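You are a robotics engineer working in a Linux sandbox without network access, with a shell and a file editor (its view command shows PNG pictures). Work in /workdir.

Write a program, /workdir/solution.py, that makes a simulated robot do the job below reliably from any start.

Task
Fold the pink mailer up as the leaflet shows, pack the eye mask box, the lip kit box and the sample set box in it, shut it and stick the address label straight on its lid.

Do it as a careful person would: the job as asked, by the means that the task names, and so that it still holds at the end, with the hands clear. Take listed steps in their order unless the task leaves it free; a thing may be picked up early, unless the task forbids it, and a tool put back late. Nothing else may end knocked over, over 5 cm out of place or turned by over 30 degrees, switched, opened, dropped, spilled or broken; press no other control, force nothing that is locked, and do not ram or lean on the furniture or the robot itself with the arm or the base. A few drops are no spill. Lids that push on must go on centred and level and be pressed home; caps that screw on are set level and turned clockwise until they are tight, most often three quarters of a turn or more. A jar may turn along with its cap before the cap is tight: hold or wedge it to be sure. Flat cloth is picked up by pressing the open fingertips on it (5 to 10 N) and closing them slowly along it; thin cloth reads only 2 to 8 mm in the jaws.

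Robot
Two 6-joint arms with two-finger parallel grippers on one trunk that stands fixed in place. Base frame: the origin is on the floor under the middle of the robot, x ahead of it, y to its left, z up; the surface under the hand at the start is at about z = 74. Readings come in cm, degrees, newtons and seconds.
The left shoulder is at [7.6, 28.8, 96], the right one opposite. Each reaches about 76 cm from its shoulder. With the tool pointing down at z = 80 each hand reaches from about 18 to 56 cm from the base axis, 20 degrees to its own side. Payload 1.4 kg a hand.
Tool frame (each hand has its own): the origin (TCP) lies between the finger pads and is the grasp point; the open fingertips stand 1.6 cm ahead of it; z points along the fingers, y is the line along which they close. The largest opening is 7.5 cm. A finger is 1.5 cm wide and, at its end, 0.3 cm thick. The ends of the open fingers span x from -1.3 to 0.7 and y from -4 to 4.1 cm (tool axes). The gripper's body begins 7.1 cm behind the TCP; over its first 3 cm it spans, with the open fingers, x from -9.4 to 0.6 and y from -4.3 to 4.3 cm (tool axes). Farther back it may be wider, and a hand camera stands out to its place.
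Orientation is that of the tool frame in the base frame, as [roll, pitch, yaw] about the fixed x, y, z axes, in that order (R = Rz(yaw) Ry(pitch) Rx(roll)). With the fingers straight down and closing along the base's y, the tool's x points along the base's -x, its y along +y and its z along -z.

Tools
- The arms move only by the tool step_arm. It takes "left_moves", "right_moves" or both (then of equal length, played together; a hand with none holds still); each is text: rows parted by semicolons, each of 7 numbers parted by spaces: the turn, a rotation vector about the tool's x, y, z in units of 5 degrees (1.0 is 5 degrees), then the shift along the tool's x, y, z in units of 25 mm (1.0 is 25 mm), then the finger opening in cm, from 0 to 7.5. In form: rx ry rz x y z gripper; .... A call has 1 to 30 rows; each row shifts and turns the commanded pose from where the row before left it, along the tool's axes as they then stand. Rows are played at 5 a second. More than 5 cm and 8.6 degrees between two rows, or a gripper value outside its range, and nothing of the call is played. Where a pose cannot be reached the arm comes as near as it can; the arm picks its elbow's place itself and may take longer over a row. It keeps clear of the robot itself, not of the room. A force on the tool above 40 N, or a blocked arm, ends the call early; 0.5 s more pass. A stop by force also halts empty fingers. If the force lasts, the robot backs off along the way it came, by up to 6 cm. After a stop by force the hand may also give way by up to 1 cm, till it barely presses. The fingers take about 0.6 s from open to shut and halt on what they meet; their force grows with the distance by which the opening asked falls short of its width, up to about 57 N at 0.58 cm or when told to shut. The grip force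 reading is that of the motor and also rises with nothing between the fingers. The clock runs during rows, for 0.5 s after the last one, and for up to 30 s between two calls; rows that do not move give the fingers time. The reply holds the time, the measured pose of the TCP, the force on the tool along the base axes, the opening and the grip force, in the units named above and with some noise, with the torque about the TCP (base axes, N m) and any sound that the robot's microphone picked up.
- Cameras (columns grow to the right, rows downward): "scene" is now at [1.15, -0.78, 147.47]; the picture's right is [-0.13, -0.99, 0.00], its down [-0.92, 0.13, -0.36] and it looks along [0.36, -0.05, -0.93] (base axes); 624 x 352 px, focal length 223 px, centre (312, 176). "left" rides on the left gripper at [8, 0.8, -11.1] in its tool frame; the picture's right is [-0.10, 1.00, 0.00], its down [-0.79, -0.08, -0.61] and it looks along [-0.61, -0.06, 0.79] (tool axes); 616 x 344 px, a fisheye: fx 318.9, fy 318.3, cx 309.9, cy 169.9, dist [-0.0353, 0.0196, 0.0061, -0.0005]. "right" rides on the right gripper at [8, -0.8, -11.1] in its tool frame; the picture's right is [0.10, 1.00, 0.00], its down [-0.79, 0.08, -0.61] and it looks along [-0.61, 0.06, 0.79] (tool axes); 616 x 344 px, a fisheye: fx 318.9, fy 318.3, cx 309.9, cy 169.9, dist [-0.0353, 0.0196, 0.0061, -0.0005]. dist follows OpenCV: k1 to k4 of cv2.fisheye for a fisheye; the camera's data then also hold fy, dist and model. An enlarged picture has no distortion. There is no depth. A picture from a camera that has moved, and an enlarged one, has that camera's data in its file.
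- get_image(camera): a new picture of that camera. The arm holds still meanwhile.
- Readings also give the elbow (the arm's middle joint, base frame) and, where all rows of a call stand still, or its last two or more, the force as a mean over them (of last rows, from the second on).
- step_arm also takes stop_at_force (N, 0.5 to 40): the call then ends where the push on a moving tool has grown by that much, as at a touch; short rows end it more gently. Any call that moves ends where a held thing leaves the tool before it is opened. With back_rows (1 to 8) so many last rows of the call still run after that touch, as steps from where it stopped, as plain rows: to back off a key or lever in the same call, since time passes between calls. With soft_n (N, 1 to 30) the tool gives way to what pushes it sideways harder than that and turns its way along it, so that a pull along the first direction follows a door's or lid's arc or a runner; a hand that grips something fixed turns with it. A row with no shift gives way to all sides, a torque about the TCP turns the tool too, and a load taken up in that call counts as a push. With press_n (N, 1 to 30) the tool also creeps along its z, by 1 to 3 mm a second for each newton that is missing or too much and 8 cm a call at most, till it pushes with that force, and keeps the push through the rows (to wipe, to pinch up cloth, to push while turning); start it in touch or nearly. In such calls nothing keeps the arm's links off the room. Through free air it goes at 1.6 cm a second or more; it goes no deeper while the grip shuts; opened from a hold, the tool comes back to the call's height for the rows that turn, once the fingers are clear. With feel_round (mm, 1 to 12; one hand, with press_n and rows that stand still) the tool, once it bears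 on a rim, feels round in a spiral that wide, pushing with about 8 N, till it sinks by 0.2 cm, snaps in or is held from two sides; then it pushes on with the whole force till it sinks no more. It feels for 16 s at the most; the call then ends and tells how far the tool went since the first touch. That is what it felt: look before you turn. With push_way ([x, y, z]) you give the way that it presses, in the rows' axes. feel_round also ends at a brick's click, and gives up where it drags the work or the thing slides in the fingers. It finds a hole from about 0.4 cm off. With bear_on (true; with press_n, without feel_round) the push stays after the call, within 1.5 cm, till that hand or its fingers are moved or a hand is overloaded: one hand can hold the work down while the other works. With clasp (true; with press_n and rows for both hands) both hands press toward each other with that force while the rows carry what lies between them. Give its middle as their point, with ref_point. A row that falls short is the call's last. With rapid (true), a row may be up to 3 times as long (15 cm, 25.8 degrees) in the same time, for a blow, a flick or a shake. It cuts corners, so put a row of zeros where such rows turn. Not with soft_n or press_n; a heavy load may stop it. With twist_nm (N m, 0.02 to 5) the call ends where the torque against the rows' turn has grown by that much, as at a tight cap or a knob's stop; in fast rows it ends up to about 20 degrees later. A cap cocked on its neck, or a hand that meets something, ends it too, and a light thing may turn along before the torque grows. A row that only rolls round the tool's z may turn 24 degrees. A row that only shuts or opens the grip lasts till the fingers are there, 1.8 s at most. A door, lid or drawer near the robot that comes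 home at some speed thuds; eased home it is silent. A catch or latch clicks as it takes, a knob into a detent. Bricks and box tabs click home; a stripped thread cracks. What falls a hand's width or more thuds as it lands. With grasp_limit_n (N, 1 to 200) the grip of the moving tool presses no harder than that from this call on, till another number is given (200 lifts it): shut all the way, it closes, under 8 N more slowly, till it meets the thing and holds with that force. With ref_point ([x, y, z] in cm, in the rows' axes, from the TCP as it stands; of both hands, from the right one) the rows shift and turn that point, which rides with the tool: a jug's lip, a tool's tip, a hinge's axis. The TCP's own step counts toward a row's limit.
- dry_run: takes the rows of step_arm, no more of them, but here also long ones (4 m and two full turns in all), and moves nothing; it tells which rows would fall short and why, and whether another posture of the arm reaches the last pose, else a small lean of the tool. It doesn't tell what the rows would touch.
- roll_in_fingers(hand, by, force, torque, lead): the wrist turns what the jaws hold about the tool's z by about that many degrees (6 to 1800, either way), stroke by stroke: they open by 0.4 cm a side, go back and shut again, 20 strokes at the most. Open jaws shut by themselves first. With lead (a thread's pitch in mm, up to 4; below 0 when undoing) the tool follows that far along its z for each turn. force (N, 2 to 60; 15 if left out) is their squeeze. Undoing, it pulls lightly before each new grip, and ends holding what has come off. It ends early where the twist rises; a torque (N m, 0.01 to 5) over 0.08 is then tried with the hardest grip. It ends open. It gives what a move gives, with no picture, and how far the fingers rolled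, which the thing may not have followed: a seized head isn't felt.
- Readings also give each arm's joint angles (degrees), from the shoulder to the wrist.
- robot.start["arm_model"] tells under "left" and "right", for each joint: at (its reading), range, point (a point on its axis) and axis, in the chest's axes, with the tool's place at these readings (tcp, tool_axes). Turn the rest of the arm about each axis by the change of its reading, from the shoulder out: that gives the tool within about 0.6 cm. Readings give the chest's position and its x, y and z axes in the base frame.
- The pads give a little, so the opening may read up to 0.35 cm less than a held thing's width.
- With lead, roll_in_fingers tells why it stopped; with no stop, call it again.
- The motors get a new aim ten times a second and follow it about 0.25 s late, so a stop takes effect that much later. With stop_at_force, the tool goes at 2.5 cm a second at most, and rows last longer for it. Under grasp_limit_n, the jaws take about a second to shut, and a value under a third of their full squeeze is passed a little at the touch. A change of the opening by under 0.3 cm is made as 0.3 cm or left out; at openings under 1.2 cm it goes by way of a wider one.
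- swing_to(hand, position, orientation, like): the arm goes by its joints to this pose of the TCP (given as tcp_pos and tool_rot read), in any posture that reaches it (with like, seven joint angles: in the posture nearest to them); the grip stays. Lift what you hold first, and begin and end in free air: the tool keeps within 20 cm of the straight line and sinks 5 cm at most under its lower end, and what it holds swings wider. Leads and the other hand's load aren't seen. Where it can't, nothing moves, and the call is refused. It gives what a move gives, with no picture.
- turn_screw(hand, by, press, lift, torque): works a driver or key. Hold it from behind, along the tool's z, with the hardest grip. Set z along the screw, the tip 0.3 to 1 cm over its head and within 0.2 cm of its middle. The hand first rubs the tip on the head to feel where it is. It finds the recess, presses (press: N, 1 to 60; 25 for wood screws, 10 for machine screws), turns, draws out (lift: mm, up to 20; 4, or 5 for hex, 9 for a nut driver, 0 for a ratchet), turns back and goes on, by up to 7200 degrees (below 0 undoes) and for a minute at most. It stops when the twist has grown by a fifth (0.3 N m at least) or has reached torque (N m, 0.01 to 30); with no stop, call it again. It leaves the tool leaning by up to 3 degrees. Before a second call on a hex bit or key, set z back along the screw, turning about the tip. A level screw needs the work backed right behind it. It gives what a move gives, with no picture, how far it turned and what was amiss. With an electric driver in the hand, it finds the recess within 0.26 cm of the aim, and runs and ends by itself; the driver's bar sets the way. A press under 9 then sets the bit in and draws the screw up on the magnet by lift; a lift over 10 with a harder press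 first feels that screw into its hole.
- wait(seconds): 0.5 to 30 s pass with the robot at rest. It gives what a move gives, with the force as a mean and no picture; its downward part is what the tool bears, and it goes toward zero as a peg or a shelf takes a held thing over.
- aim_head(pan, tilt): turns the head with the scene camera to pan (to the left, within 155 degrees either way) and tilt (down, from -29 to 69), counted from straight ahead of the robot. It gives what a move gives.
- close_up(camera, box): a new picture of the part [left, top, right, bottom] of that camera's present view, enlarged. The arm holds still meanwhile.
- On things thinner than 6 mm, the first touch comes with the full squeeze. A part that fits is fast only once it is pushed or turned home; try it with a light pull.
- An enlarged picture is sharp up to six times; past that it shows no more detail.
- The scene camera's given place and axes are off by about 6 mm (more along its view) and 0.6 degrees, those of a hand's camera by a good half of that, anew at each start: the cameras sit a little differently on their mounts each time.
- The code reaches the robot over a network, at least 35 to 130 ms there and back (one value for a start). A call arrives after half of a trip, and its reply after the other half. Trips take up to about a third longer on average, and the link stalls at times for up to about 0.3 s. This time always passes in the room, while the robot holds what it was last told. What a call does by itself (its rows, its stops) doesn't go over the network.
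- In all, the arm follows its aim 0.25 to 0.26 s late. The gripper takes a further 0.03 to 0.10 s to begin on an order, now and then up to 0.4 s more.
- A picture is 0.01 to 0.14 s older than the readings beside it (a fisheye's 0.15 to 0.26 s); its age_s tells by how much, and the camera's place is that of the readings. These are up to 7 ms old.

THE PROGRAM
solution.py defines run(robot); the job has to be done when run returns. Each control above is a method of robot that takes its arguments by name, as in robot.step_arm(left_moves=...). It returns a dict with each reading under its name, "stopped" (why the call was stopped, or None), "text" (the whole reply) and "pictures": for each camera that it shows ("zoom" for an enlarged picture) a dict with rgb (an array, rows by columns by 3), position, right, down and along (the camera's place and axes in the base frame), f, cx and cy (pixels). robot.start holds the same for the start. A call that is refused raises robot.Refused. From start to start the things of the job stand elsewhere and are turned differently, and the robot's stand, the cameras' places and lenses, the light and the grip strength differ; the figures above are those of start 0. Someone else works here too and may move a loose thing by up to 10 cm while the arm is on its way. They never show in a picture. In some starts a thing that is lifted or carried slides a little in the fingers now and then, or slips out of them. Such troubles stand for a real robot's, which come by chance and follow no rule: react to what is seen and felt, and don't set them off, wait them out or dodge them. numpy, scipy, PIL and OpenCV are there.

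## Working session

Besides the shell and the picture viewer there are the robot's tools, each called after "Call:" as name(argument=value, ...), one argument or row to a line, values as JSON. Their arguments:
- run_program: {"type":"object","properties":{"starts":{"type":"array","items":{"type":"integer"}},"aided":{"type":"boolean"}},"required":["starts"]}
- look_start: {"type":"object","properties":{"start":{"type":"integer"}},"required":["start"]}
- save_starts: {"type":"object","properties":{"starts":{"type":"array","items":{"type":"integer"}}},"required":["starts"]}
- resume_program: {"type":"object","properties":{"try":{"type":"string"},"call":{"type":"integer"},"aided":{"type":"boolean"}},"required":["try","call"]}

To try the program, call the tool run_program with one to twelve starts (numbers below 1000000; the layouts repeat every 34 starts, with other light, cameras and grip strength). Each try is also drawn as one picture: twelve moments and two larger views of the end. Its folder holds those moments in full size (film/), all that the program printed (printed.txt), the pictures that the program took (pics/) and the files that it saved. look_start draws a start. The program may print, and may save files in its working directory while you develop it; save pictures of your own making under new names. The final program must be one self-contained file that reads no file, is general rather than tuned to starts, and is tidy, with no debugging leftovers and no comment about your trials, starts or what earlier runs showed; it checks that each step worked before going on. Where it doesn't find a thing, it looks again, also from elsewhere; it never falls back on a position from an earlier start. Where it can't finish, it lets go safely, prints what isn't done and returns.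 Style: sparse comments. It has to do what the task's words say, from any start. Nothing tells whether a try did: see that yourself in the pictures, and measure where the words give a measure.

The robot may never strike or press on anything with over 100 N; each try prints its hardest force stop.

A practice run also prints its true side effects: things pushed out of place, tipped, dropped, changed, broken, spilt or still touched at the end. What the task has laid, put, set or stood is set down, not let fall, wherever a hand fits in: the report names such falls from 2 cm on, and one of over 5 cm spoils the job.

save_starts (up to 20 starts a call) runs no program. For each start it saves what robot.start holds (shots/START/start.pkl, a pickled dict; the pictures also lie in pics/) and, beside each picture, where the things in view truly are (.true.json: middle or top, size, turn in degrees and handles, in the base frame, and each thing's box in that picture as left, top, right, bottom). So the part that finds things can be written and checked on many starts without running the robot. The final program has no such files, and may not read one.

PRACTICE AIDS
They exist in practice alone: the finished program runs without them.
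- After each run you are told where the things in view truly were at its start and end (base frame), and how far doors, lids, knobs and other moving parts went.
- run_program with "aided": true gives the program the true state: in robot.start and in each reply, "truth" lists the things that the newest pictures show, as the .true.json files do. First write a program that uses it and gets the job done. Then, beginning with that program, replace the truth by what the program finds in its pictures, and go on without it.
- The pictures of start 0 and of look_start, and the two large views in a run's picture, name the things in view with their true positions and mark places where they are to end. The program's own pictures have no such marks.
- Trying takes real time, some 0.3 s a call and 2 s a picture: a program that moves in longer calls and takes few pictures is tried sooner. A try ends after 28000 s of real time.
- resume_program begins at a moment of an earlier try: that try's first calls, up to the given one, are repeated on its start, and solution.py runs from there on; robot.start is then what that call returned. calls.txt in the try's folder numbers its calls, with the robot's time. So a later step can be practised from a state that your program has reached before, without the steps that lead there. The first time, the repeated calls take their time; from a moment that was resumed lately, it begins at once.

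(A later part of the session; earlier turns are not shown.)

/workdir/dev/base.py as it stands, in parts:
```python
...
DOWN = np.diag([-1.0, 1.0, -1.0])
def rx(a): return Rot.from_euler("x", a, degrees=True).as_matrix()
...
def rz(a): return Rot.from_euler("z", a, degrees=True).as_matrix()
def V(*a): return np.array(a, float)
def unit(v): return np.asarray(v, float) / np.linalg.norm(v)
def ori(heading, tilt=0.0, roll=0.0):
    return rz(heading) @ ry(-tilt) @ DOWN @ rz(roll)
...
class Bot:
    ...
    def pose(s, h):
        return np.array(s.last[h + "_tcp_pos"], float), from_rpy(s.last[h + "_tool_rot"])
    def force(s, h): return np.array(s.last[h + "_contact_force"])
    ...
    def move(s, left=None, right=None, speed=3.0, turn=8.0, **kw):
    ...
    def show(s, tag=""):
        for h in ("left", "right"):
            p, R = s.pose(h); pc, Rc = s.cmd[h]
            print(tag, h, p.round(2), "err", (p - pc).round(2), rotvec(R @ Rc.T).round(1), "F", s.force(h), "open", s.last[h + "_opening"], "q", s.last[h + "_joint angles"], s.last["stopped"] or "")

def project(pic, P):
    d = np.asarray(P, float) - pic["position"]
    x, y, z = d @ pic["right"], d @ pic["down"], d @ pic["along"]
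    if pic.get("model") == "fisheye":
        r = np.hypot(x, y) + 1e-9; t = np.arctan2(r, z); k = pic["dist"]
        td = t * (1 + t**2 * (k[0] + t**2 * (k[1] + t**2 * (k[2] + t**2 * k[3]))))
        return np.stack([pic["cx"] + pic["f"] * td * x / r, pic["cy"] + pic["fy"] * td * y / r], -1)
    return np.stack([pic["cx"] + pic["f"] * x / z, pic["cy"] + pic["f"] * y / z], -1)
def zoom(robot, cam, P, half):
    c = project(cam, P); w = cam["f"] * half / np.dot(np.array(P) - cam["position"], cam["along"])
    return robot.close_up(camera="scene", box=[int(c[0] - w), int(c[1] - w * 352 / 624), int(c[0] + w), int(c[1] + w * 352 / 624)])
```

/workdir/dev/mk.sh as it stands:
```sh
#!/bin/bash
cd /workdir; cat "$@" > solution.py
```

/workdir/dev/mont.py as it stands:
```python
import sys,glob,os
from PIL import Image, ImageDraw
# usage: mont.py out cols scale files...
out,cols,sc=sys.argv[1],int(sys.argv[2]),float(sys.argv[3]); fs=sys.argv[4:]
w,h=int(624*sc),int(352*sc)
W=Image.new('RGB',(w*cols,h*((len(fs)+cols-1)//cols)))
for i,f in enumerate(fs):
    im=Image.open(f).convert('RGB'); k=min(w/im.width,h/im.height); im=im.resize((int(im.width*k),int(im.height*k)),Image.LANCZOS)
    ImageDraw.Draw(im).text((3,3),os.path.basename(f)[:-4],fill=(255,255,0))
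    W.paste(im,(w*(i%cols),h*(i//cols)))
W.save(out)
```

View /workdir/m1.png

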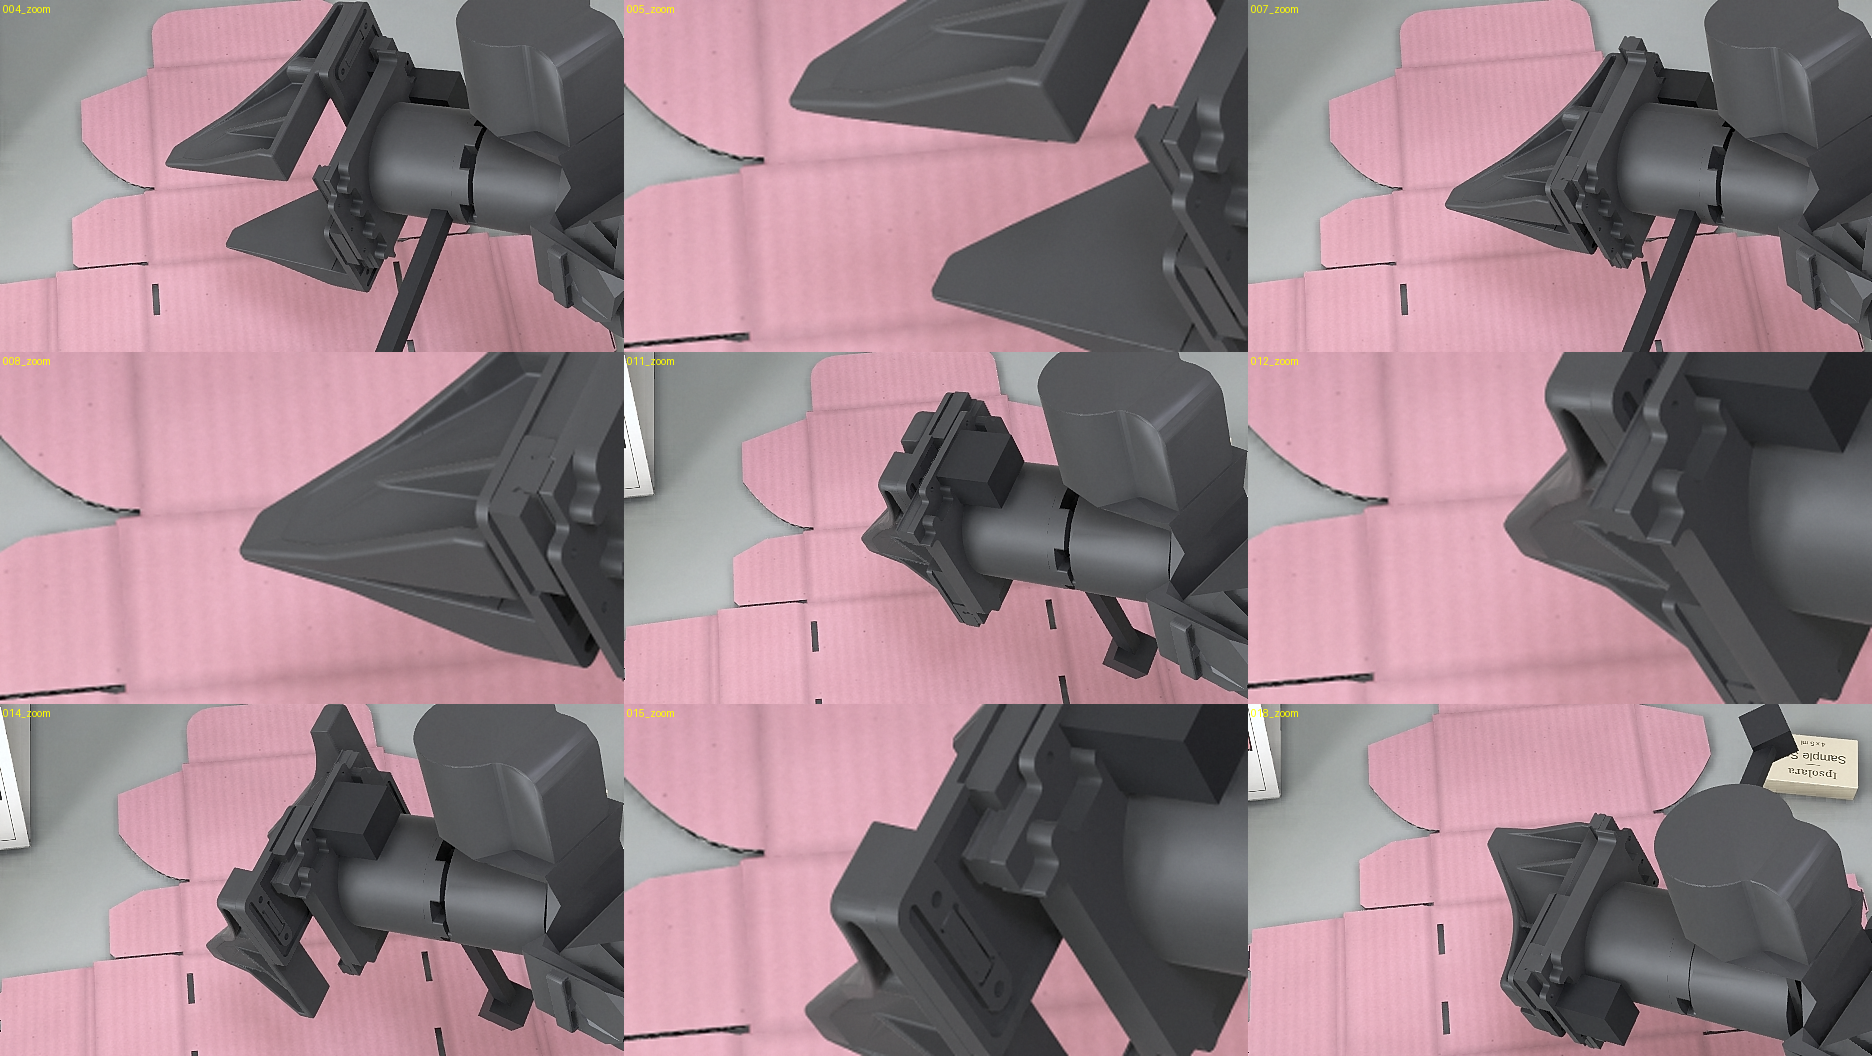

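```bash
cd /workdir; cat > dev/e1.py <<'EOF'
def run(robot):
    b=Bot(robot); cam=robot.start["pictures"]["scene"]
    P=V(26,-2,100); los=unit(P-cam["position"])
    z=unit(V(0,1,0)-los*los[1])
    R1=np.c_[los,np.cross(z,los),z]
    R2=R1@rz(90)
    out=[]
    for R,g in ((R1,7.5),(R1,0),(R2,0),(R2,7.5)):
        b.move(right=[(P,R,g)]+[(None,None)]*3); b.show("b")
        p,Rm=b.pose("right")
        for c,h in ((p-R[:,2]*8-R[:,0]*2,24),(p-R[:,2]*3-R[:,0]*2,10)):
            out.append((p,Rm,zoom(robot,cam,c,h)["pictures"]["zoom"]))
        if R is R1: out.append((p,Rm,robot.get_image(camera="right")["pictures"]["right"]))
    pickle.dump(out,open("fing.pkl","wb"))
EOF
dev/mk.sh dev/base.py dev/e1.py
```

```text
(no output)
```

Call:
run_program(
  starts=[4],
)

```text
start 4: the program ran to its end; ended at 13 s after 14 calls; force stops 0; side effects: none; picture: runs/005_start4/film.png
truly, at the start (base frame, cm): pink mailer middle [36.6, -5.0, 74.1], turned -91.0 degrees; eye mask box middle [46.0, -43.1, 74.8], turned -52.0 degrees; pink mailer inside top [37.0, -5.0, 74.3], turned -91.0 degrees; lip kit box middle [29.1, -38.5, 74.8], turned -45.0 degrees; sample set box middle [51.3, -26.4, 74.8], turned 76.0 degrees; address label middle [39.3, 32.5, 81.5], turned -111.0 degrees; pink mailer right inner wall middle [36.3, -24.4, 74.1], turned to 0.0 degrees (shut 90.0, open 0.0); label feeder middle [42.6, 31.2, 77.7], turned -111.0 degrees; pink mailer right wall top middle [36.4, -21.0, 74.1], turned to 0.0 degrees (shut 90.0, open 0.0); pink mailer right front ear middle [27.5, -16.5, 74.1], turned to -0.0 degrees (shut 90.0, open 0.0); pink mailer right outer wall middle [36.4, -17.5, 74.1], turned to -0.0 degrees (shut 90.0, open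 0.0); pink mailer right back ear middle [45.4, -16.8, 74.1], turned to 0.0 degrees (shut 90.0, open 0.0); pink mailer front wall middle [27.6, -4.9, 74.1], turned to 0.0 degrees (shut 90.0, open 0.0); pink mailer left inner wall middle [37.0, 14.4, 74.1], turned to 0.0 degrees (shut 90.0, open 0.0); mailer leaflet middle [63.4, 36.2, 87.3], turned -90.0 degrees; pink mailer left wall top middle [36.9, 11.0, 74.1], turned to 0.0 degrees (shut 90.0, open 0.0)
truly, at the end (base frame, cm): pink mailer middle [36.6, -5.0, 74.1], turned -91.0 degrees; eye mask box middle [46.0, -43.1, 74.8], turned -52.0 degrees; pink mailer inside top [37.0, -5.0, 74.3], turned -91.0 degrees; lip kit box middle [29.1, -38.5, 74.8], turned -45.0 degrees; sample set box middle [51.3, -26.4, 74.8], turned 76.0 degrees; address label middle [39.3, 32.5, 81.5], turned -111.0 degrees; label feeder middle [42.6, 31.2, 77.7], turned -111.0 degrees; pink mailer front wall middle [27.6, -4.9, 74.1], turned to 0.0 degrees (shut 90.0, open 0.0); pink mailer left front ear middle [27.9, 6.7, 74.1], turned to -0.0 degrees (shut 90.0, open 0.0); pink mailer left outer wall middle [36.9, 7.5, 74.1], turned to -0.0 degrees (shut 90.0, open 0.0); pink mailer left wall top middle [36.9, 11.0, 74.1], turned to 0.0 degrees (shut 90.0, open 0.0); pink mailer right front ear middle [27.5, -16.5, 74.1], turned to -0.0 degrees (shut 90.0, open 0.0); pink mailer left inner wall middle [37.0, 14.4, 74.1], turned to 0.0 degrees (shut 90.0, open 0.0); pink mailer back wall middle [45.7, -5.2, 74.1], turned to -0.0 degrees (shut 90.0, open 0.0); pink mailer right outer wall middle [36.4, -17.5, 74.1], turned to -0.0 degrees (shut 90.0, open 0.0); pink mailer left back ear middle [45.8, 6.4, 74.1], turned to 0.0 degrees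 (shut 90.0, open 0.0)
truly, parts that move: pink mailer right inner wall turns from 90 (shut) to 0 (open) degrees: 0 at the start, 0 to 0 on the way, 0 at the end; pink mailer right wall top turns from 90 (shut) to 0 (open) degrees: 0 at the start, 0 to 0 on the way, 0 at the end; pink mailer right front ear turns from 90 (shut) to 0 (open) degrees: -0 at the start, -0 to -0 on the way, -0 at the end; pink mailer right outer wall turns from 90 (shut) to 0 (open) degrees: -0 at the start, -0 to -0 on the way, -0 at the end; pink mailer right back ear turns from 90 (shut) to 0 (open) degrees: 0 at the start, 0 to 0 on the way, 0 at the end; pink mailer front wall turns from 90 (shut) to 0 (open) degrees: 0 at the start, 0 to 0 on the way, 0 at the end; pink mailer left inner wall turns from 90 (shut) to 0 (open) degrees: 0 at the start, 0 to 0 on the way, 0 at the end; pink mailer left wall top turns from 90 (shut) to 0 (open) degrees: 0 at the start, 0 to 0 on the way, 0 at the end
b left [30.02 39.05 95.43] err [ 0.   -0.01  0.  ] [-0.   0.  -0.1] F [-0.6 -0.7  0.2] open 7.49 q [-17.4, 6.9, 0.0, 103.4, 70.7, 90.6, -17.1] 
b right [ 26.25  -2.11 100.15] err [ 0.25 -0.11  0.15] [ 0.1  0.2 -0.9] F [-0.6  0.3  0.9] open 7.49 q [32.5, -15.4, 0.0, 160.9, -53.5, 33.9, -27.6] 
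b left [30.02 39.05 95.43] err [ 0.   -0.01  0.  ] [-0.   0.  -0.1] F [-0.2  0.6  1.1] open 7.49 q [-17.4, 6.9, 0.0, 103.4, 70.7, 90.6, -17.1] 
b right [ 26.23  -2.05 100.06] err [ 0.23 -0.05  0.06] [ 0.1  0.1 -0.6] F [-0.5  0.1  1.7] open 0.0 q [32.5, -15.1, 0.0, 160.9, -53.8, 33.7, -27.8] 
b left [30.02 39.05 95.43] err [ 0.   -0.01  0.  ] [-0.   0.  -0.1] F [-0.2 -0.3 -0.1] open 7.49 q [-17.4, 6.9, 0.0, 103.4, 70.7, 90.6, -17.1] 
b right [25.8  -1.94 99.87] err [-0.2   0.06 -0.13] [-0.1 -0.  -0.5] F [-1.   0.2  0.2] open 0.0 q [26.0, 2.5, 0.0, 153.3, -63.1, 27.1, 61.3] 
b left [30.02 39.05 95.43] err [ 0.   -0.01  0.  ] [-0.   0.  -0.1] F [-0.2  0.6  0. ] open 7.49 q [-17.4, 6.9, 0.0, 103.4, 70.7, 90.6, -17.1] 
b right [25.79 -1.86 99.81] err [-0.21  0.14 -0.19] [-0.1  0.5 -0.1] F [-0.4  0.  -1.6] open 7.42 q [26.0, 3.0, 0.0, 153.0, -63.3, 26.7, 61.8]
```

```bash
cd /workdir; ls runs/005_start4 . ; cat > dev/t.py <<'EOF'
exec(open('dev/base.py').read())
import glob
out=pickle.load(open(glob.glob('runs/005_start4/**/fing.pkl',recursive=True)[0],'rb'))
ims=[]
for k,(p,R,pic) in enumerate(out):
    im=np.ascontiguousarray(pic['rgb'][:,:,::-1]).copy()
    im=(255*(im/255.)**0.7).astype(np.uint8)
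    if 'model' not in pic:
        lat=R[:,1] if k<6 else R[:,0]
        big=k in(0,3,6,8); st=2 if big else 1
        for a in range(-12,13,st):
            for z in range(-24,4,st):
                c=project(pic,p+lat*a+R[:,2]*z)
                cv2.circle(im,tuple(np.round(c).astype(int)),1,(0,0,255) if a==0 or z==0 else (0,255,255),-1)
    ims.append(cv2.resize(im,(624,352)))
cv2.imwrite('m1.png',np.vstack([np.hstack([ims[i] for i in r]) for r in ([0,1,2],[3,4,5],[6,7,9])]))
EOF
python3 dev/t.py
```

```text
.:
dev
m1.png
m2.png
pics
runs
shots
solution.py
start0

runs/005_start4:
calls.txt
film
film.png
fing.pkl
pics
printed.txt
solution.py
```

View /workdir/m1.png

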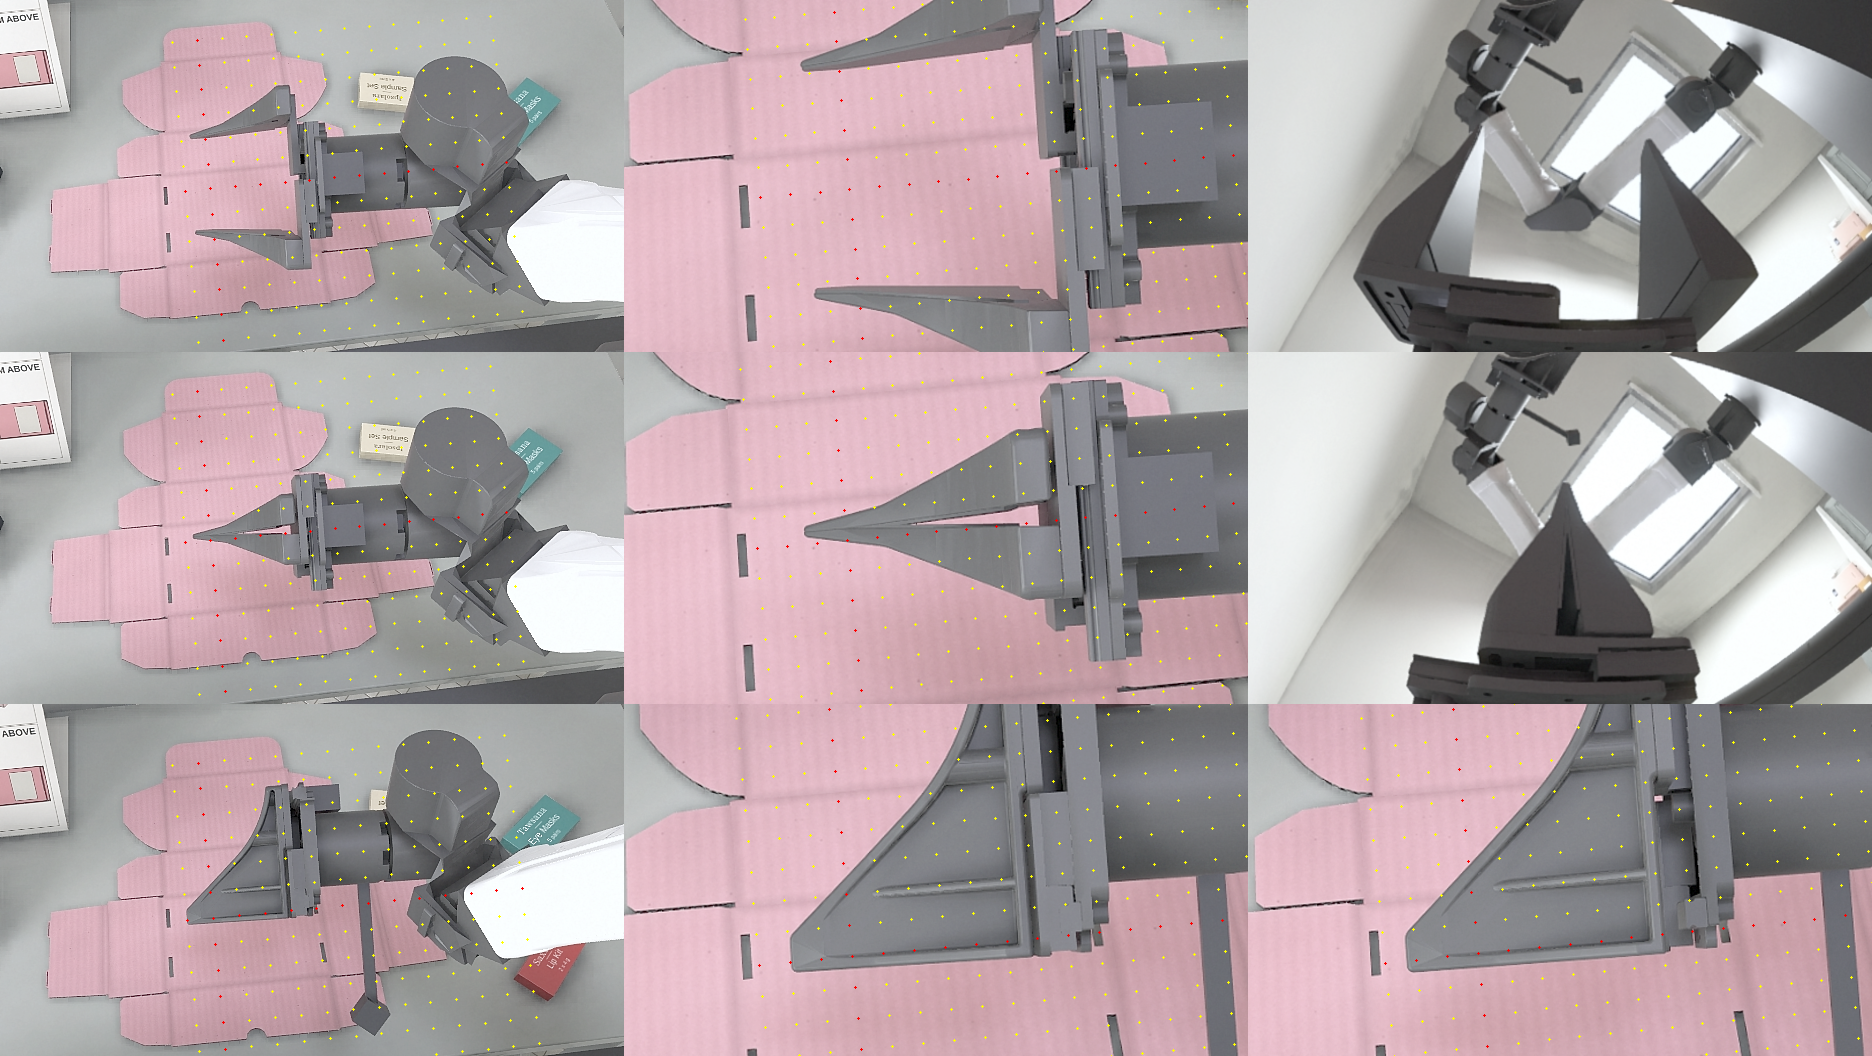

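```bash
cd /workdir; cat >> dev/base.py <<'EOF'
TIP = V(0, 0, 1.6)
def at(tip, R, g=None, off=TIP): return (np.asarray(tip, float) - R @ off, R, g)
def tip(b, h, off=TIP):
    p, R = b.pose(h); return p + R @ off
def angles(r):
    out = {}
    for t in r.get("truth", {}).get("things", []) if isinstance(r.get("truth"), dict) else r.get("truth", []):
        if "now" in t: out[t["name"][12:]] = t["now"]
        if t["name"] == "pink mailer": out["M"] = (t["centre"], t["yaw"], t["tilt"])
    return out
def look(b, P, half=22, tag=""):
    r = zoom(b.r, b.r.start["pictures"]["scene"] if not hasattr(b, "cam") else b.cam, P, half)
    print("LOOK", tag, {k: v for k, v in angles(r).items() if k == "M" or abs(v) > 0.5})
    return r
def sh(b, h, tag=""):
    p, R = b.pose(h); pc, Rc = b.cmd[h]
    print(tag, h, "tip", tip(b, h).round(2), "err", (p + R @ TIP - pc - Rc @ TIP).round(2), "F", b.force(h), "open", b.last[h + "_opening"], b.last["stopped"] or "")
EOF
cat > dev/e1.py <<'EOF'
def run(robot):
    b=Bot(robot)
    C=V(36.6,-5,74); A=rz(-91)
    def M(u,v,z): return C+A@V(u,v,z)
    RL=ori(-45,25)
    RR=rx(45)@DOWN
    b.move(left=[at(M(-4,0,12),RL,0),at(M(-4,0,2),RL,0)], right=[at(M(24,0,12),RR,0),at(M(24,0,2),RR,0)])
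    sh(b,"left"); sh(b,"right")
    for z in (1.5,1,0.5,0,-0.5,-1,-1.5):
        b.move(left=[at(M(-4,0,z),RL,0)]+[(None,None)]*2, right=[at(M(24,0,z),RR,0)]+[(None,None)]*2)
        sh(b,"left",z); sh(b,"right",z)
    look(b,M(12,0,0))
    for u,z in ((24,-0.5),(23,-0.5),(22.5,-0.5),(22,-0.5),(21.5,-0.5),(21,-0.5),(21,0),(21,0.5),(21,1),(20.5,2),(20,3)):
        b.move(right=[at(M(u,0,z),RR,0)]+[(None,None)]*2); sh(b,"right",(u,z))
        if z>=0 or u<=21.5: look(b,M(18,0,0),12)
EOF
dev/mk.sh dev/base.py dev/e1.py
```

```text
(no output)
```

Call:
run_program(
  starts=[4],
  aided=true,
)

```text
start 4: the program ran to its end; ended at 27 s after 27 calls; force stops 0; side effects: parcel is still touched; picture: runs/006_start4/film.png
truly, at the start (base frame, cm): pink mailer middle [36.6, -5.0, 74.1], turned -91.0 degrees; eye mask box middle [46.0, -43.1, 74.8], turned -52.0 degrees; pink mailer inside top [37.0, -5.0, 74.3], turned -91.0 degrees; lip kit box middle [29.1, -38.5, 74.8], turned -45.0 degrees; sample set box middle [51.3, -26.4, 74.8], turned 76.0 degrees; address label middle [39.3, 32.5, 81.5], turned -111.0 degrees; pink mailer right inner wall middle [36.3, -24.4, 74.1], turned to 0.0 degrees (shut 90.0, open 0.0); label feeder middle [42.6, 31.2, 77.7], turned -111.0 degrees; pink mailer right wall top middle [36.4, -21.0, 74.1], turned to 0.0 degrees (shut 90.0, open 0.0); pink mailer right front ear middle [27.5, -16.5, 74.1], turned to -0.0 degrees (shut 90.0, open 0.0); pink mailer right outer wall middle [36.4, -17.5, 74.1], turned to -0.0 degrees (shut 90.0, open 0.0); pink mailer right back ear middle [45.4, -16.8, 74.1], turned to 0.0 degrees (shut 90.0, open 0.0); pink mailer front wall middle [27.6, -4.9, 74.1],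 turned to 0.0 degrees (shut 90.0, open 0.0); pink mailer left inner wall middle [37.0, 14.4, 74.1], turned to 0.0 degrees (shut 90.0, open 0.0); mailer leaflet middle [63.4, 36.2, 87.3], turned -90.0 degrees; pink mailer left wall top middle [36.9, 11.0, 74.1], turned to 0.0 degrees (shut 90.0, open 0.0)
truly, at the end (base frame, cm): pink mailer middle [36.7, -5.0, 74.1], turned -91.0 degrees; eye mask box middle [46.0, -43.1, 74.8], turned -52.0 degrees; pink mailer inside top [37.1, -5.0, 74.3], turned -91.0 degrees; lip kit box middle [29.1, -38.5, 74.8], turned -45.0 degrees; sample set box middle [51.3, -26.4, 74.8], turned 76.0 degrees; address label middle [39.3, 32.5, 81.5], turned -111.0 degrees; pink mailer right inner wall middle [36.3, -24.4, 74.2], turned to 0.0 degrees (shut 90.0, open 0.0); pink mailer right wall top middle [36.4, -21.0, 74.2], turned to -0.0 degrees (shut 90.0, open 0.0); pink mailer left outer wall middle [36.9, 7.5, 74.2], turned to 0.0 degrees (shut 90.0, open 0.0); pink mailer right outer wall middle [36.5, -17.5, 74.2], turned to 0.0 degrees (shut 90.0, open 0.0); pink mailer front wall middle [27.7, -4.9, 74.2], turned to 0.0 degrees (shut 90.0, open 0.0); pink mailer back wall middle [45.8, -5.2, 74.1], turned to 0.0 degrees (shut 90.0, open 0.0); pink mailer left front ear middle [28.0, 6.8, 74.2], turned to 0.0 degrees (shut 90.0, open 0.0); pink mailer left wall top middle [37.0, 11.0, 74.2], turned to -0.0 degrees (shut 90.0, open 0.0); pink mailer left back ear middle [45.8, 6.4, 74.2], turned to 0.0 degrees (shut 90.0, open 0.0); pink mailer right front ear middle [27.6, -16.5, 74.2], turned to 0.0 degrees (shut 90.0, open 0.0)
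truly, parts that move: pink mailer right inner wall turns from 90 (shut) to 0 (open) degrees: 0 at the start, 0 to 0 on the way, 0 at the end; pink mailer right wall top turns from 90 (shut) to 0 (open) degrees: 0 at the start, 0 to 0 on the way, -0 at the end; pink mailer right front ear turns from 90 (shut) to 0 (open) degrees: -0 at the start, -0 to -0 on the way, 0 at the end; pink mailer right outer wall turns from 90 (shut) to 0 (open) degrees: -0 at the start, -0 to -0 on the way, 0 at the end; pink mailer right back ear turns from 90 (shut) to 0 (open) degrees: 0 at the start, 0 to 0 on the way, 0 at the end; pink mailer front wall turns from 90 (shut) to 0 (open) degrees: 0 at the start, 0 to 0 on the way, 0 at the end; pink mailer left inner wall turns from 90 (shut) to 0 (open) degrees: 0 at the start, 0 to 0 on the way, -0 at the end; pink mailer left wall top turns from 90 (shut) to 0 (open) degrees: 0 at the start, 0 to 0 on the way, -0 at the end
0.42] F [-0.4 -0.2  1.6] open 0.0 
1 left tip [36.73 -1.19 75.49] err [ 0.06 -0.19  0.49] F [-0.3 -0.7 -0.3] open 0.0 
1 right tip [ 36.42 -29.15  75.31] err [ 0.24 -0.15  0.31] F [ 0.1  0.2 -0.1] open 0.0 
0.5 left tip [36.67 -1.25 75.07] err [-0.   -0.25  0.57] F [ 0.6 -0.1  1.3] open 0.0 
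0.5 right tip [ 36.35 -29.13  74.79] err [ 0.17 -0.13  0.29] F [-0.5 -0.2  0.6] open 0.0 
0 left tip [36.7  -1.25 74.8 ] err [ 0.03 -0.25  0.8 ] F [-1.3  1.1  2.4] open 0.0 
0 right tip [ 36.37 -29.15  74.65] err [ 0.19 -0.15  0.65] F [-2.1 -0.1  3. ] open 0.0 
-0.5 left tip [36.74 -1.23 74.76] err [ 0.07 -0.23  1.26] F [-1.6  0.9  4.9] open 0.0 
-0.5 right tip [ 36.37 -29.03  74.62] err [ 0.18 -0.04  1.12] F [-2.1 -0.7  4.1] open 0.0 
-1 left tip [36.71 -1.26 74.72] err [ 0.04 -0.26  1.72] F [-2.4  1.4  7. ] open 0.0 
-1 right tip [ 36.38 -29.03  74.6 ] err [ 0.2  -0.03  1.6 ] F [-1.7  0.1  6. ] open 0.0 
-1.5 left tip [36.73 -1.25 74.67] err [ 0.06 -0.25  2.17] F [-4.8  2.7 11.8] open 0.0 
-1.5 right tip [ 36.43 -29.06  74.54] err [ 0.25 -0.07  2.04] F [-1.7 -2.7  8.9] open 0.0 
LOOK  {'M': ([36.7, -5.0, 74.1], -91.0, 0)}
(24, -0.5) right tip [ 36.4  -29.06  74.63] err [ 0.22 -0.06  1.13] F [ 0.5 -3.9  7.9] open 0.0 
(23, -0.5) right tip [ 36.46 -28.85  74.63] err [ 0.26 -0.85  1.13] F [ 0.6 -6.4  6.7] open 0.0 
(22.5, -0.5) right tip [ 36.53 -28.54  74.62] err [ 0.32 -1.04  1.12] F [ 1.4 -6.1  7.1] open 0.0 
(22, -0.5) right tip [ 36.6  -28.18  74.64] err [ 0.38 -1.19  1.14] F [ 1.3 -7.5  8.2] open 0.0 
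(21.5, -0.5) right tip [ 36.69 -27.9   74.62] err [ 0.46 -1.4   1.12] F [ 1.8 -8.5  8.3] open 0.0 
LOOK  {'M': ([36.7, -5.1, 74.1], -91.0, 0)}
(21, -0.5) right tip [ 36.67 -27.77  74.61] err [ 0.43 -1.77  1.11] F [ -0.5 -10.4   7.8] open 0.0 
LOOK  {'M': ([36.7, -5.1, 74.1], -91.0, 0)}
(21, 0) right tip [ 36.66 -27.73  74.68] err [ 0.43 -1.74  0.68] F [ 0.1 -8.9  7.4] open 0.0 
LOOK  {'M': ([36.7, -5.1, 74.1], -91.0, 0)}
(21, 0.5) right tip [ 36.6  -27.71  74.71] err [ 0.37 -1.71  0.21] F [ 1.3 -8.   4. ] open 0.0 
LOOK  {'M': ([36.7, -5.1, 74.1], -91.0, 0)}
(21, 1) right tip [ 36.57 -27.69  74.75] err [ 0.34 -1.7  -0.25] F [ 0.8 -7.3  2. ] open 0.0 
LOOK  {'M': ([36.7, -5.1, 74.1], -91.0, 0)}
(20.5, 2) right tip [ 36.57 -26.11  75.47] err [ 0.32 -0.62 -0.53] F [ 1.1 -1.3 -1. ] open 0.0 
LOOK  {'M': ([36.7, -5.0, 74.1], -91.0, 0)}
(20, 3) right tip [ 36.29 -25.32  76.34] err [ 0.04 -0.33 -0.66] F [ 0.6 -0.3 -0.5] open 0.0 
LOOK  {'M': ([36.7, -5.0, 74.1], -91.0, 0)}
```

```bash
cd /workdir; python3 dev/mont.py m1.png 2 1 $(ls runs/006_start4/pics/*zoom.png | sed -n '1p;3p;6p;7p')
```

```text
(no output)
```

View /workdir/m1.png

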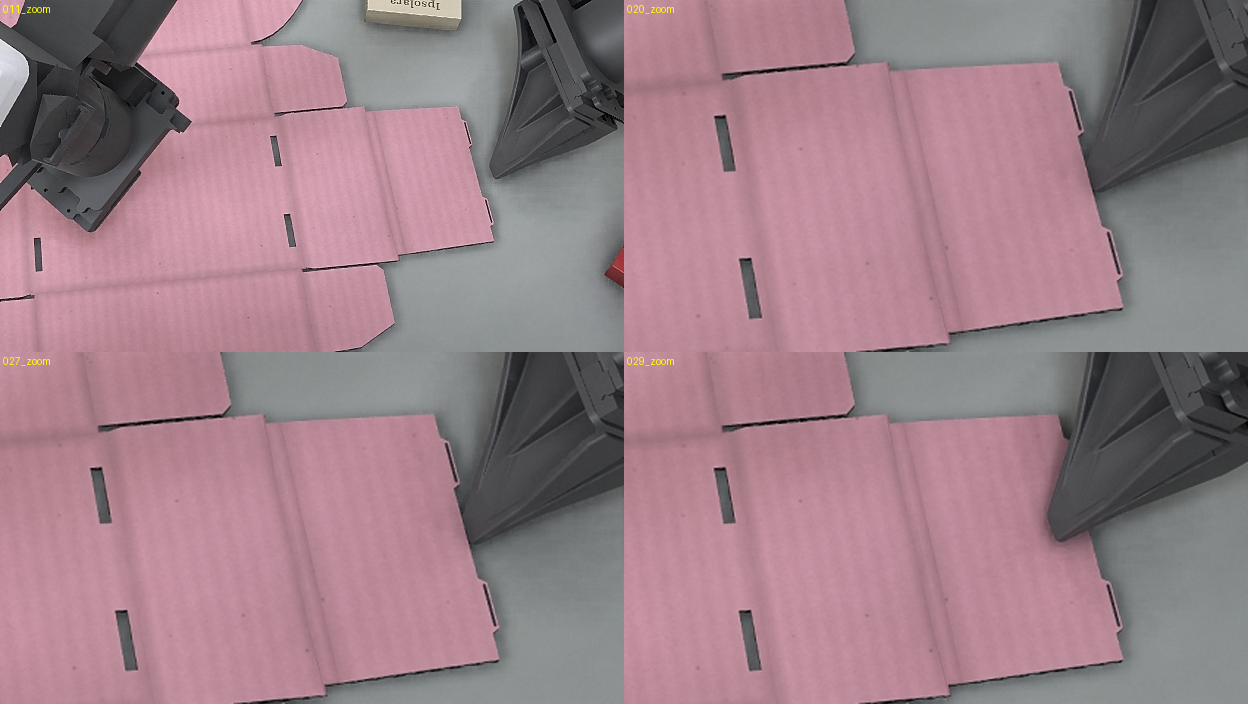

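```bash
cd /workdir; cat > dev/e1.py <<'EOF'
def run(robot):
    b=Bot(robot)
    C=V(36.6,-5,74); A=rz(-91)
    def M(u,v,z): return C+A@V(u,v,z)
    RL=ori(-45,25)
    b.move(left=[at(M(-4,0,12),RL,0),at(M(-4,0,2),RL,0)], right=[at(M(24,0,12),DOWN,0)])
    b.move(left=[at(M(-4,0,-1.5),RL,0)],speed=0.7)
    for th,g in ((8,5),(20,5),(35,5),(55,5)):
        RR=rx(th)@DOWN; off=V(0,-g/2,1.6)
        def go(*pts,speed=0.5):
            b.move(right=[at(M(u,0,z),RR,g,off) for u,z in pts],speed=speed)
            t=tip(b,"right",off); print(th,pts[-1],(A.T@(t-C)).round(2),b.force("right"),b.last["stopped"])
        go((24,5),(24,1.5),speed=3)
        go((24,0))
        go((21.3,0))
        go((21.3,1.0),speed=0.25)
        go((21.3,1.6),speed=0.25)
        look(b,M(18,0,0),12)
        go((20.5,3))
        look(b,M(18,0,0),12)
        go((25,3),speed=2)
EOF
dev/mk.sh dev/base.py dev/e1.py
```

```text
(no output)
```

Call:
run_program(
  starts=[4],
  aided=true,
)

```text
start 4: the program ran to its end; ended at 45 s after 38 calls; force stops 0; side effects: parcel is still touched; picture: runs/007_start4/film.png
truly, at the start (base frame, cm): pink mailer middle [36.6, -5.0, 74.1], turned -91.0 degrees; eye mask box middle [46.0, -43.1, 74.8], turned -52.0 degrees; pink mailer inside top [37.0, -5.0, 74.3], turned -91.0 degrees; lip kit box middle [29.1, -38.5, 74.8], turned -45.0 degrees; sample set box middle [51.3, -26.4, 74.8], turned 76.0 degrees; address label middle [39.3, 32.5, 81.5], turned -111.0 degrees; pink mailer right inner wall middle [36.3, -24.4, 74.1], turned to 0.0 degrees (shut 90.0, open 0.0); label feeder middle [42.6, 31.2, 77.7], turned -111.0 degrees; pink mailer right wall top middle [36.4, -21.0, 74.1], turned to 0.0 degrees (shut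 90.0, open 0.0); pink mailer right front ear middle [27.5, -16.5, 74.1], turned to -0.0 degrees (shut 90.0, open 0.0); pink mailer right outer wall middle [36.4, -17.5, 74.1], turned to -0.0 degrees (shut 90.0, open 0.0); pink mailer right back ear middle [45.4, -16.8, 74.1], turned to 0.0 degrees (shut 90.0, open 0.0); pink mailer front wall middle [27.6, -4.9, 74.1], turned to 0.0 degrees (shut 90.0, open 0.0); pink mailer left inner wall middle [37.0, 14.4, 74.1], turned to 0.0 degrees (shut 90.0, open 0.0); mailer leaflet middle [63.4, 36.2, 87.3], turned -90.0 degrees; pink mailer left wall top middle [36.9, 11.0, 74.1], turned to 0.0 degrees (shut 90.0, open 0.0)
truly, at the end (base frame, cm): pink mailer middle [36.9, -4.8, 74.1], turned -91.0 degrees; eye mask box middle [46.0, -43.1, 74.8], turned -52.0 degrees; pink mailer inside top [37.3, -4.8, 74.3], turned -91.0 degrees; lip kit box middle [29.1, -38.5, 74.8], turned -45.0 degrees; sample set box middle [51.3, -26.4, 74.8], turned 76.0 degrees; address label middle [39.3, 32.5, 81.5], turned -111.0 degrees; pink mailer right inner wall middle [36.5, -24.2, 74.3], turned to 1.1 degrees (shut 90.0, open 0.0); pink mailer left outer wall middle [37.1, 7.7, 74.2], turned to 0.0 degrees (shut 90.0, open 0.0); pink mailer right wall top middle [36.6, -20.8, 74.2], turned to 1.0 degrees (shut 90.0, open 0.0); pink mailer front wall middle [27.8, -4.7, 74.2], turned to 0.0 degrees (shut 90.0, open 0.0); pink mailer back wall middle [45.9, -5.0, 74.2], turned to 0.0 degrees (shut 90.0, open 0.0); pink mailer left front ear middle [28.1, 7.0, 74.2], turned to 0.0 degrees (shut 90.0, open 0.0); pink mailer left wall top middle [37.1, 11.2, 74.2], turned to -0.0 degrees (shut 90.0, open 0.0); pink mailer left back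 ear middle [46.0, 6.7, 74.2], turned to 0.0 degrees (shut 90.0, open 0.0); pink mailer right outer wall middle [36.6, -17.3, 74.2], turned to 0.1 degrees (shut 90.0, open 0.0); pink mailer left inner wall middle [37.2, 14.6, 74.2], turned to -0.0 degrees (shut 90.0, open 0.0)
truly, parts that move: pink mailer right inner wall turns from 90 (shut) to 0 (open) degrees: 0 at the start, 0 to 3.8 on the way, 1.1 at the end; pink mailer right wall top turns from 90 (shut) to 0 (open) degrees: 0 at the start, 0 to 4.2 on the way, 1 at the end; pink mailer right front ear turns from 90 (shut) to 0 (open) degrees: -0 at the start, -0 to -0 on the way, 0 at the end; pink mailer right outer wall turns from 90 (shut) to 0 (open) degrees: -0 at the start, -0 to 4.7 on the way, 0.1 at the end; pink mailer right back ear turns from 90 (shut) to 0 (open) degrees: 0 at the start, 0 to 0 on the way, 0 at the end; pink mailer front wall turns from 90 (shut) to 0 (open) degrees: 0 at the start, 0 to 0 on the way, 0 at the end; pink mailer left inner wall turns from 90 (shut) to 0 (open) degrees: 0 at the start, 0 to 0 on the way, -0 at the end; pink mailer left wall top turns from 90 (shut) to 0 (open) degrees: 0 at the start, 0 to 0 on the way, -0 at the end
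8 (24, 1.5) [23.96  0.35  2.02] [ 0.1 -0.5  0.7] None
8 (24, 0) [24.09  0.31  0.53] [0.6 1.2 0.6] None
8 (21.3, 0) [21.58 -0.11  0.32] [-0.6 -0.5  1.1] None
8 (21.3, 1.0) [21.6  -0.39  0.44] [-0.5 -0.5 -0.1] None
8 (21.3, 1.6) [21.58 -0.39  1.08] [ 1.6 -0.5 -0.4] None
LOOK  {'M': ([36.7, -5.1, 74.1], -91.0, 0)}
8 (20.5, 3) [20.84 -0.49  2.38] [-0.7 -0.7 -1.1] None
LOOK  {'M': ([36.7, -5.1, 74.1], -91.0, 0)}
8 (25, 3) [24.93  0.16  2.67] [ 0.4 -0.3  0.2] None
20 (24, 1.5) [23.98  0.42  2.07] [-0.1  0.3  1. ] None
20 (24, 0) [23.99  0.32  0.53] [0.3 0.3 0.9] None
20 (21.3, 0) [22.12  0.19  0.25] [ 0.4 -3.7  0.9] None
20 (21.3, 1.0) [22.15  0.08  0.39] [ 2.2 -2.6 -2.2] None
20 (21.3, 1.6) [22.11  0.08  0.89] [ 0.1 -1.8 -0.4] None
LOOK  {'M': ([36.7, -5.1, 74.1], -91.0, 0), 'right wall top': 0.6, 'right outer wall': 1.9}
20 (20.5, 3) [21.82  0.03  2.26] [ 0.7 -3.6 -1.3] None
LOOK  {'M': ([36.7, -5.1, 74.1], -91.0, 0), 'right inner wall': 3.8, 'right wall top': 4.2, 'right outer wall': 4.7}
20 (25, 3) [25.2  -0.42  2.7 ] [-0.6  0.1 -0.9] None
35 (24, 1.5) [24.05  0.21  2.01] [-1.   0.   0.9] None
35 (24, 0) [24.1   0.19  0.62] [-0.3 -0.3  0.7] None
35 (21.3, 0) [22.36  0.59  0.51] [ 0.4 -3.2  2.3] None
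35 (21.3, 1.0) [22.36  0.53  0.59] [ 1.4 -3.2 -0.2] None
35 (21.3, 1.6) [22.34  0.5   0.94] [ 1.3 -3.5 -1.2] None
LOOK  {'M': ([36.7, -5.1, 74.1], -91.0, 0), 'right inner wall': 0.6, 'right outer wall': 1.5}
35 (20.5, 3) [22.12  0.51  2.26] [ 1.9 -4.7 -1. ] None
LOOK  {'M': ([36.7, -5.1, 74.1], -91.0, 0), 'right inner wall': 3.5, 'right wall top': 3.9, 'right outer wall': 4.1}
35 (25, 3) [25.22 -0.13  3.1 ] [-3.   1.2  0.7] None
55 (24, 1.5) [23.94 -0.3   1.82] [-0.8  0.2  0.3] None
55 (24, 0) [23.95 -0.38  0.72] [-1.4 -0.2  4.8] None
55 (21.3, 0) [22.65  0.04  0.77] [-0.4 -7.3  5.8] None
55 (21.3, 1.0) [ 2.267e+01 -1.000e-02  8.600e-01] [ 0.3 -6.8  2.6] None
55 (21.3, 1.6) [ 2.268e+01 -2.000e-02  9.000e-01] [ 0.8 -4.8 -1. ] None
LOOK  {'M': ([36.8, -5.0, 74.1], -91.0, 0), 'right inner wall': 0.7, 'right wall top': 0.6}
55 (20.5, 3) [21.71  0.11  2.1 ] [ 1.1 -1.2 -0.4] None
LOOK  {'M': ([36.9, -4.8, 74.1], -91.0, 0), 'right inner wall': 1.1, 'right wall top': 1.0}
55 (25, 3) [24.76  0.1   3.24] [-1.6  1.5  0.7] None
```

```bash
cd /workdir; cat >> dev/base.py <<'EOF'
Z = V(0, 0, 1)
def blade(n, th, s):
    n = unit(n); t = np.radians(th)
    z = -np.cos(t) * Z + np.sin(t) * n; y = s * (np.cos(t) * n + np.sin(t) * Z)
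    return np.c_[np.cross(y, z), y, z]
def cs(a): return np.cos(np.radians(a)), np.sin(np.radians(a))
EOF
cat > dev/e1.py <<'EOF'
def run(robot):
    b=Bot(robot)
    C=V(36.6,-5,74); A=rz(-91)
    def M(u,v,z): return C+A@V(u,v,z)
    RL=ori(-90,25)
    b.move(left=[at(M(-6,8,12),RL,6),at(M(-6,8,2),RL,6)], right=[at(M(3,-10,12),blade(A[:,1],25,-1),3)])
    b.move(left=[at(M(-6,8,-1.5),RL,6)],speed=0.7)
    g=3; off=V(0,g/2,1.6); RR=blade(A[:,1],25,-1)
    def go(*pts,speed=0.5):
        b.move(right=[at(M(3,v,z),RR,g,off) for v,z in pts],speed=speed)
        t=tip(b,"right",off); print(np.round(pts[-1],1),(A.T@(t-C)).round(2),b.force("right"),b.last["stopped"])
    go((-14,5),(-14,1.5),speed=3)
    go((-14,0))
    go((-11,0))
    go((-11,1.6),speed=0.25)
    look(b,M(3,-8,0),16)
    go((-10,3.2))
    look(b,M(3,-8,0),16)
    go((-9,4))
    look(b,M(3,-8,0),16)
    g=0; off=TIP
    def arc(a,r=4.8): c,s=cs(a); return (-5.9-r*c-0.3*s,0.3+r*s-0.3*c)
    b.move(right=[at(M(3,-12,3),RR,3,off),at(M(3,-14,3),RR,0,off)]);look(b,M(3,-8,0),16,"rel")
EOF
dev/mk.sh dev/base.py dev/e1.py
```

```text
(no output)
```

Call:
run_program(
  starts=[4],
  aided=true,
)

```text
start 4: the program ran to its end; ended at 16 s after 13 calls; force stops 0; side effects: parcel is still touched; picture: runs/008_start4/film.png
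truly, at the start (base frame, cm): pink mailer middle [36.6, -5.0, 74.1], turned -91.0 degrees; eye mask box middle [46.0, -43.1, 74.8], turned -52.0 degrees; pink mailer inside top [37.0, -5.0, 74.3], turned -91.0 degrees; lip kit box middle [29.1, -38.5, 74.8], turned -45.0 degrees; sample set box middle [51.3, -26.4, 74.8], turned 76.0 degrees; address label middle [39.3, 32.5, 81.5], turned -111.0 degrees; pink mailer right inner wall middle [36.3, -24.4, 74.1], turned to 0.0 degrees (shut 90.0, open 0.0); label feeder middle [42.6, 31.2, 77.7], turned -111.0 degrees; pink mailer right wall top middle [36.4, -21.0, 74.1], turned to 0.0 degrees (shut 90.0, open 0.0); pink mailer right front ear middle [27.5, -16.5, 74.1], turned to -0.0 degrees (shut 90.0, open 0.0); pink mailer right outer wall middle [36.4, -17.5, 74.1], turned to -0.0 degrees (shut 90.0, open 0.0); pink mailer right back ear middle [45.4, -16.8, 74.1], turned to 0.0 degrees (shut 90.0, open 0.0); pink mailer front wall middle [27.6, -4.9, 74.1], turned to 0.0 degrees (shut 90.0, open 0.0); pink mailer left inner wall middle [37.0, 14.4, 74.1], turned to 0.0 degrees (shut 90.0, open 0.0); mailer leaflet middle [63.4, 36.2, 87.3], turned -90.0 degrees; pink mailer left wall top middle [36.9, 11.0, 74.1], turned to 0.0 degrees (shut 90.0, open 0.0)
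truly, at the end (base frame, cm): pink mailer middle [36.7, -5.0, 74.2], turned -91.0 degrees; eye mask box middle [46.0, -43.1, 74.8], turned -52.0 degrees; pink mailer inside top [37.1, -5.1, 74.3], turned -91.0 degrees; lip kit box middle [29.1, -38.5, 74.8], turned -45.0 degrees; sample set box middle [51.3, -26.4, 74.8], turned 76.0 degrees; address label middle [39.3, 32.5, 81.5], turned -111.0 degrees; pink mailer left back ear middle [45.8, 6.4, 74.2], turned to 0.0 degrees (shut 90.0, open 0.0); pink mailer back wall middle [45.7, -5.2, 74.1], turned to 0.0 degrees (shut 90.0, open 0.0); pink mailer left lid wing middle [54.9, 5.2, 74.1], turned to 0.0 degrees (shut 90.0, open 0.0); pink mailer left outer wall middle [36.9, 7.5, 74.2], turned to 0.0 degrees (shut 90.0, open 0.0); pink mailer front wall middle [27.6, -4.9, 74.2], turned to -0.0 degrees (shut 90.0, open 0.0); pink mailer lid middle [54.6, -5.4, 74.1], turned to 0.0 degrees (shut 90.0, open 0.0); pink mailer left wall top middle [36.9, 10.9, 74.2], turned to -0.0 degrees (shut 90.0, open 0.0); pink mailer right front ear middle [27.5, -16.5, 74.2], turned to -0.0 degrees (shut 90.0, open 0.0); pink mailer left inner wall middle [37.0, 14.4, 74.2], turned to -0.0 degrees (shut 90.0, open 0.0); pink mailer left front ear middle [27.9, 6.7, 74.2], turned to 0.0 degrees (shut 90.0, open 0.0)
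truly, parts that move: pink mailer right inner wall turns from 90 (shut) to 0 (open) degrees: 0 at the start, 0 to 0 on the way, 0 at the end; pink mailer right wall top turns from 90 (shut) to 0 (open) degrees: 0 at the start, 0 to 0 on the way, 0 at the end; pink mailer right front ear turns from 90 (shut) to 0 (open) degrees: -0 at the start, -0 to -0 on the way, -0 at the end; pink mailer right outer wall turns from 90 (shut) to 0 (open) degrees: -0 at the start, -0 to -0 on the way, -0 at the end; pink mailer right back ear turns from 90 (shut) to 0 (open) degrees: 0 at the start, 0 to 0 on the way, 0 at the end; pink mailer front wall turns from 90 (shut) to 0 (open) degrees: 0 at the start, 0 to 0 on the way, -0 at the end; pink mailer left inner wall turns from 90 (shut) to 0 (open) degrees: 0 at the start, 0 to 0 on the way, -0 at the end; pink mailer left wall top turns from 90 (shut) to 0 (open) degrees: 0 at the start, 0 to 0 on the way, -0 at the end
[-14.    1.5] [  2.52 -13.88   5.13] [ 1.  -0.4  0.5] None
[-14   0] [  2.52 -13.88   5.13] [0.3 0.  1. ] None
[-11   0] [  3.29 -11.21   4.94] [-1.2 -1.1  1.1] None
[-11.    1.6] [  3.37 -11.17   5.86] [-0.5  0.1 -1.8] None
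LOOK  {'M': ([36.7, -5.0, 74.2], -91.0, 0)}
[-10.    3.2] [  3.37 -10.11   7.6 ] [-0.6 -0.3 -0.8] None
LOOK  {'M': ([36.7, -5.0, 74.2], -91.0, 0)}
[-9  4] [ 3.33 -9.09  8.27] [-0.2 -0.3  0.4] None
LOOK  {'M': ([36.7, -5.0, 74.2], -91.0, 0)}
LOOK rel {'M': ([36.7, -5.0, 74.2], -91.0, 0)}
```

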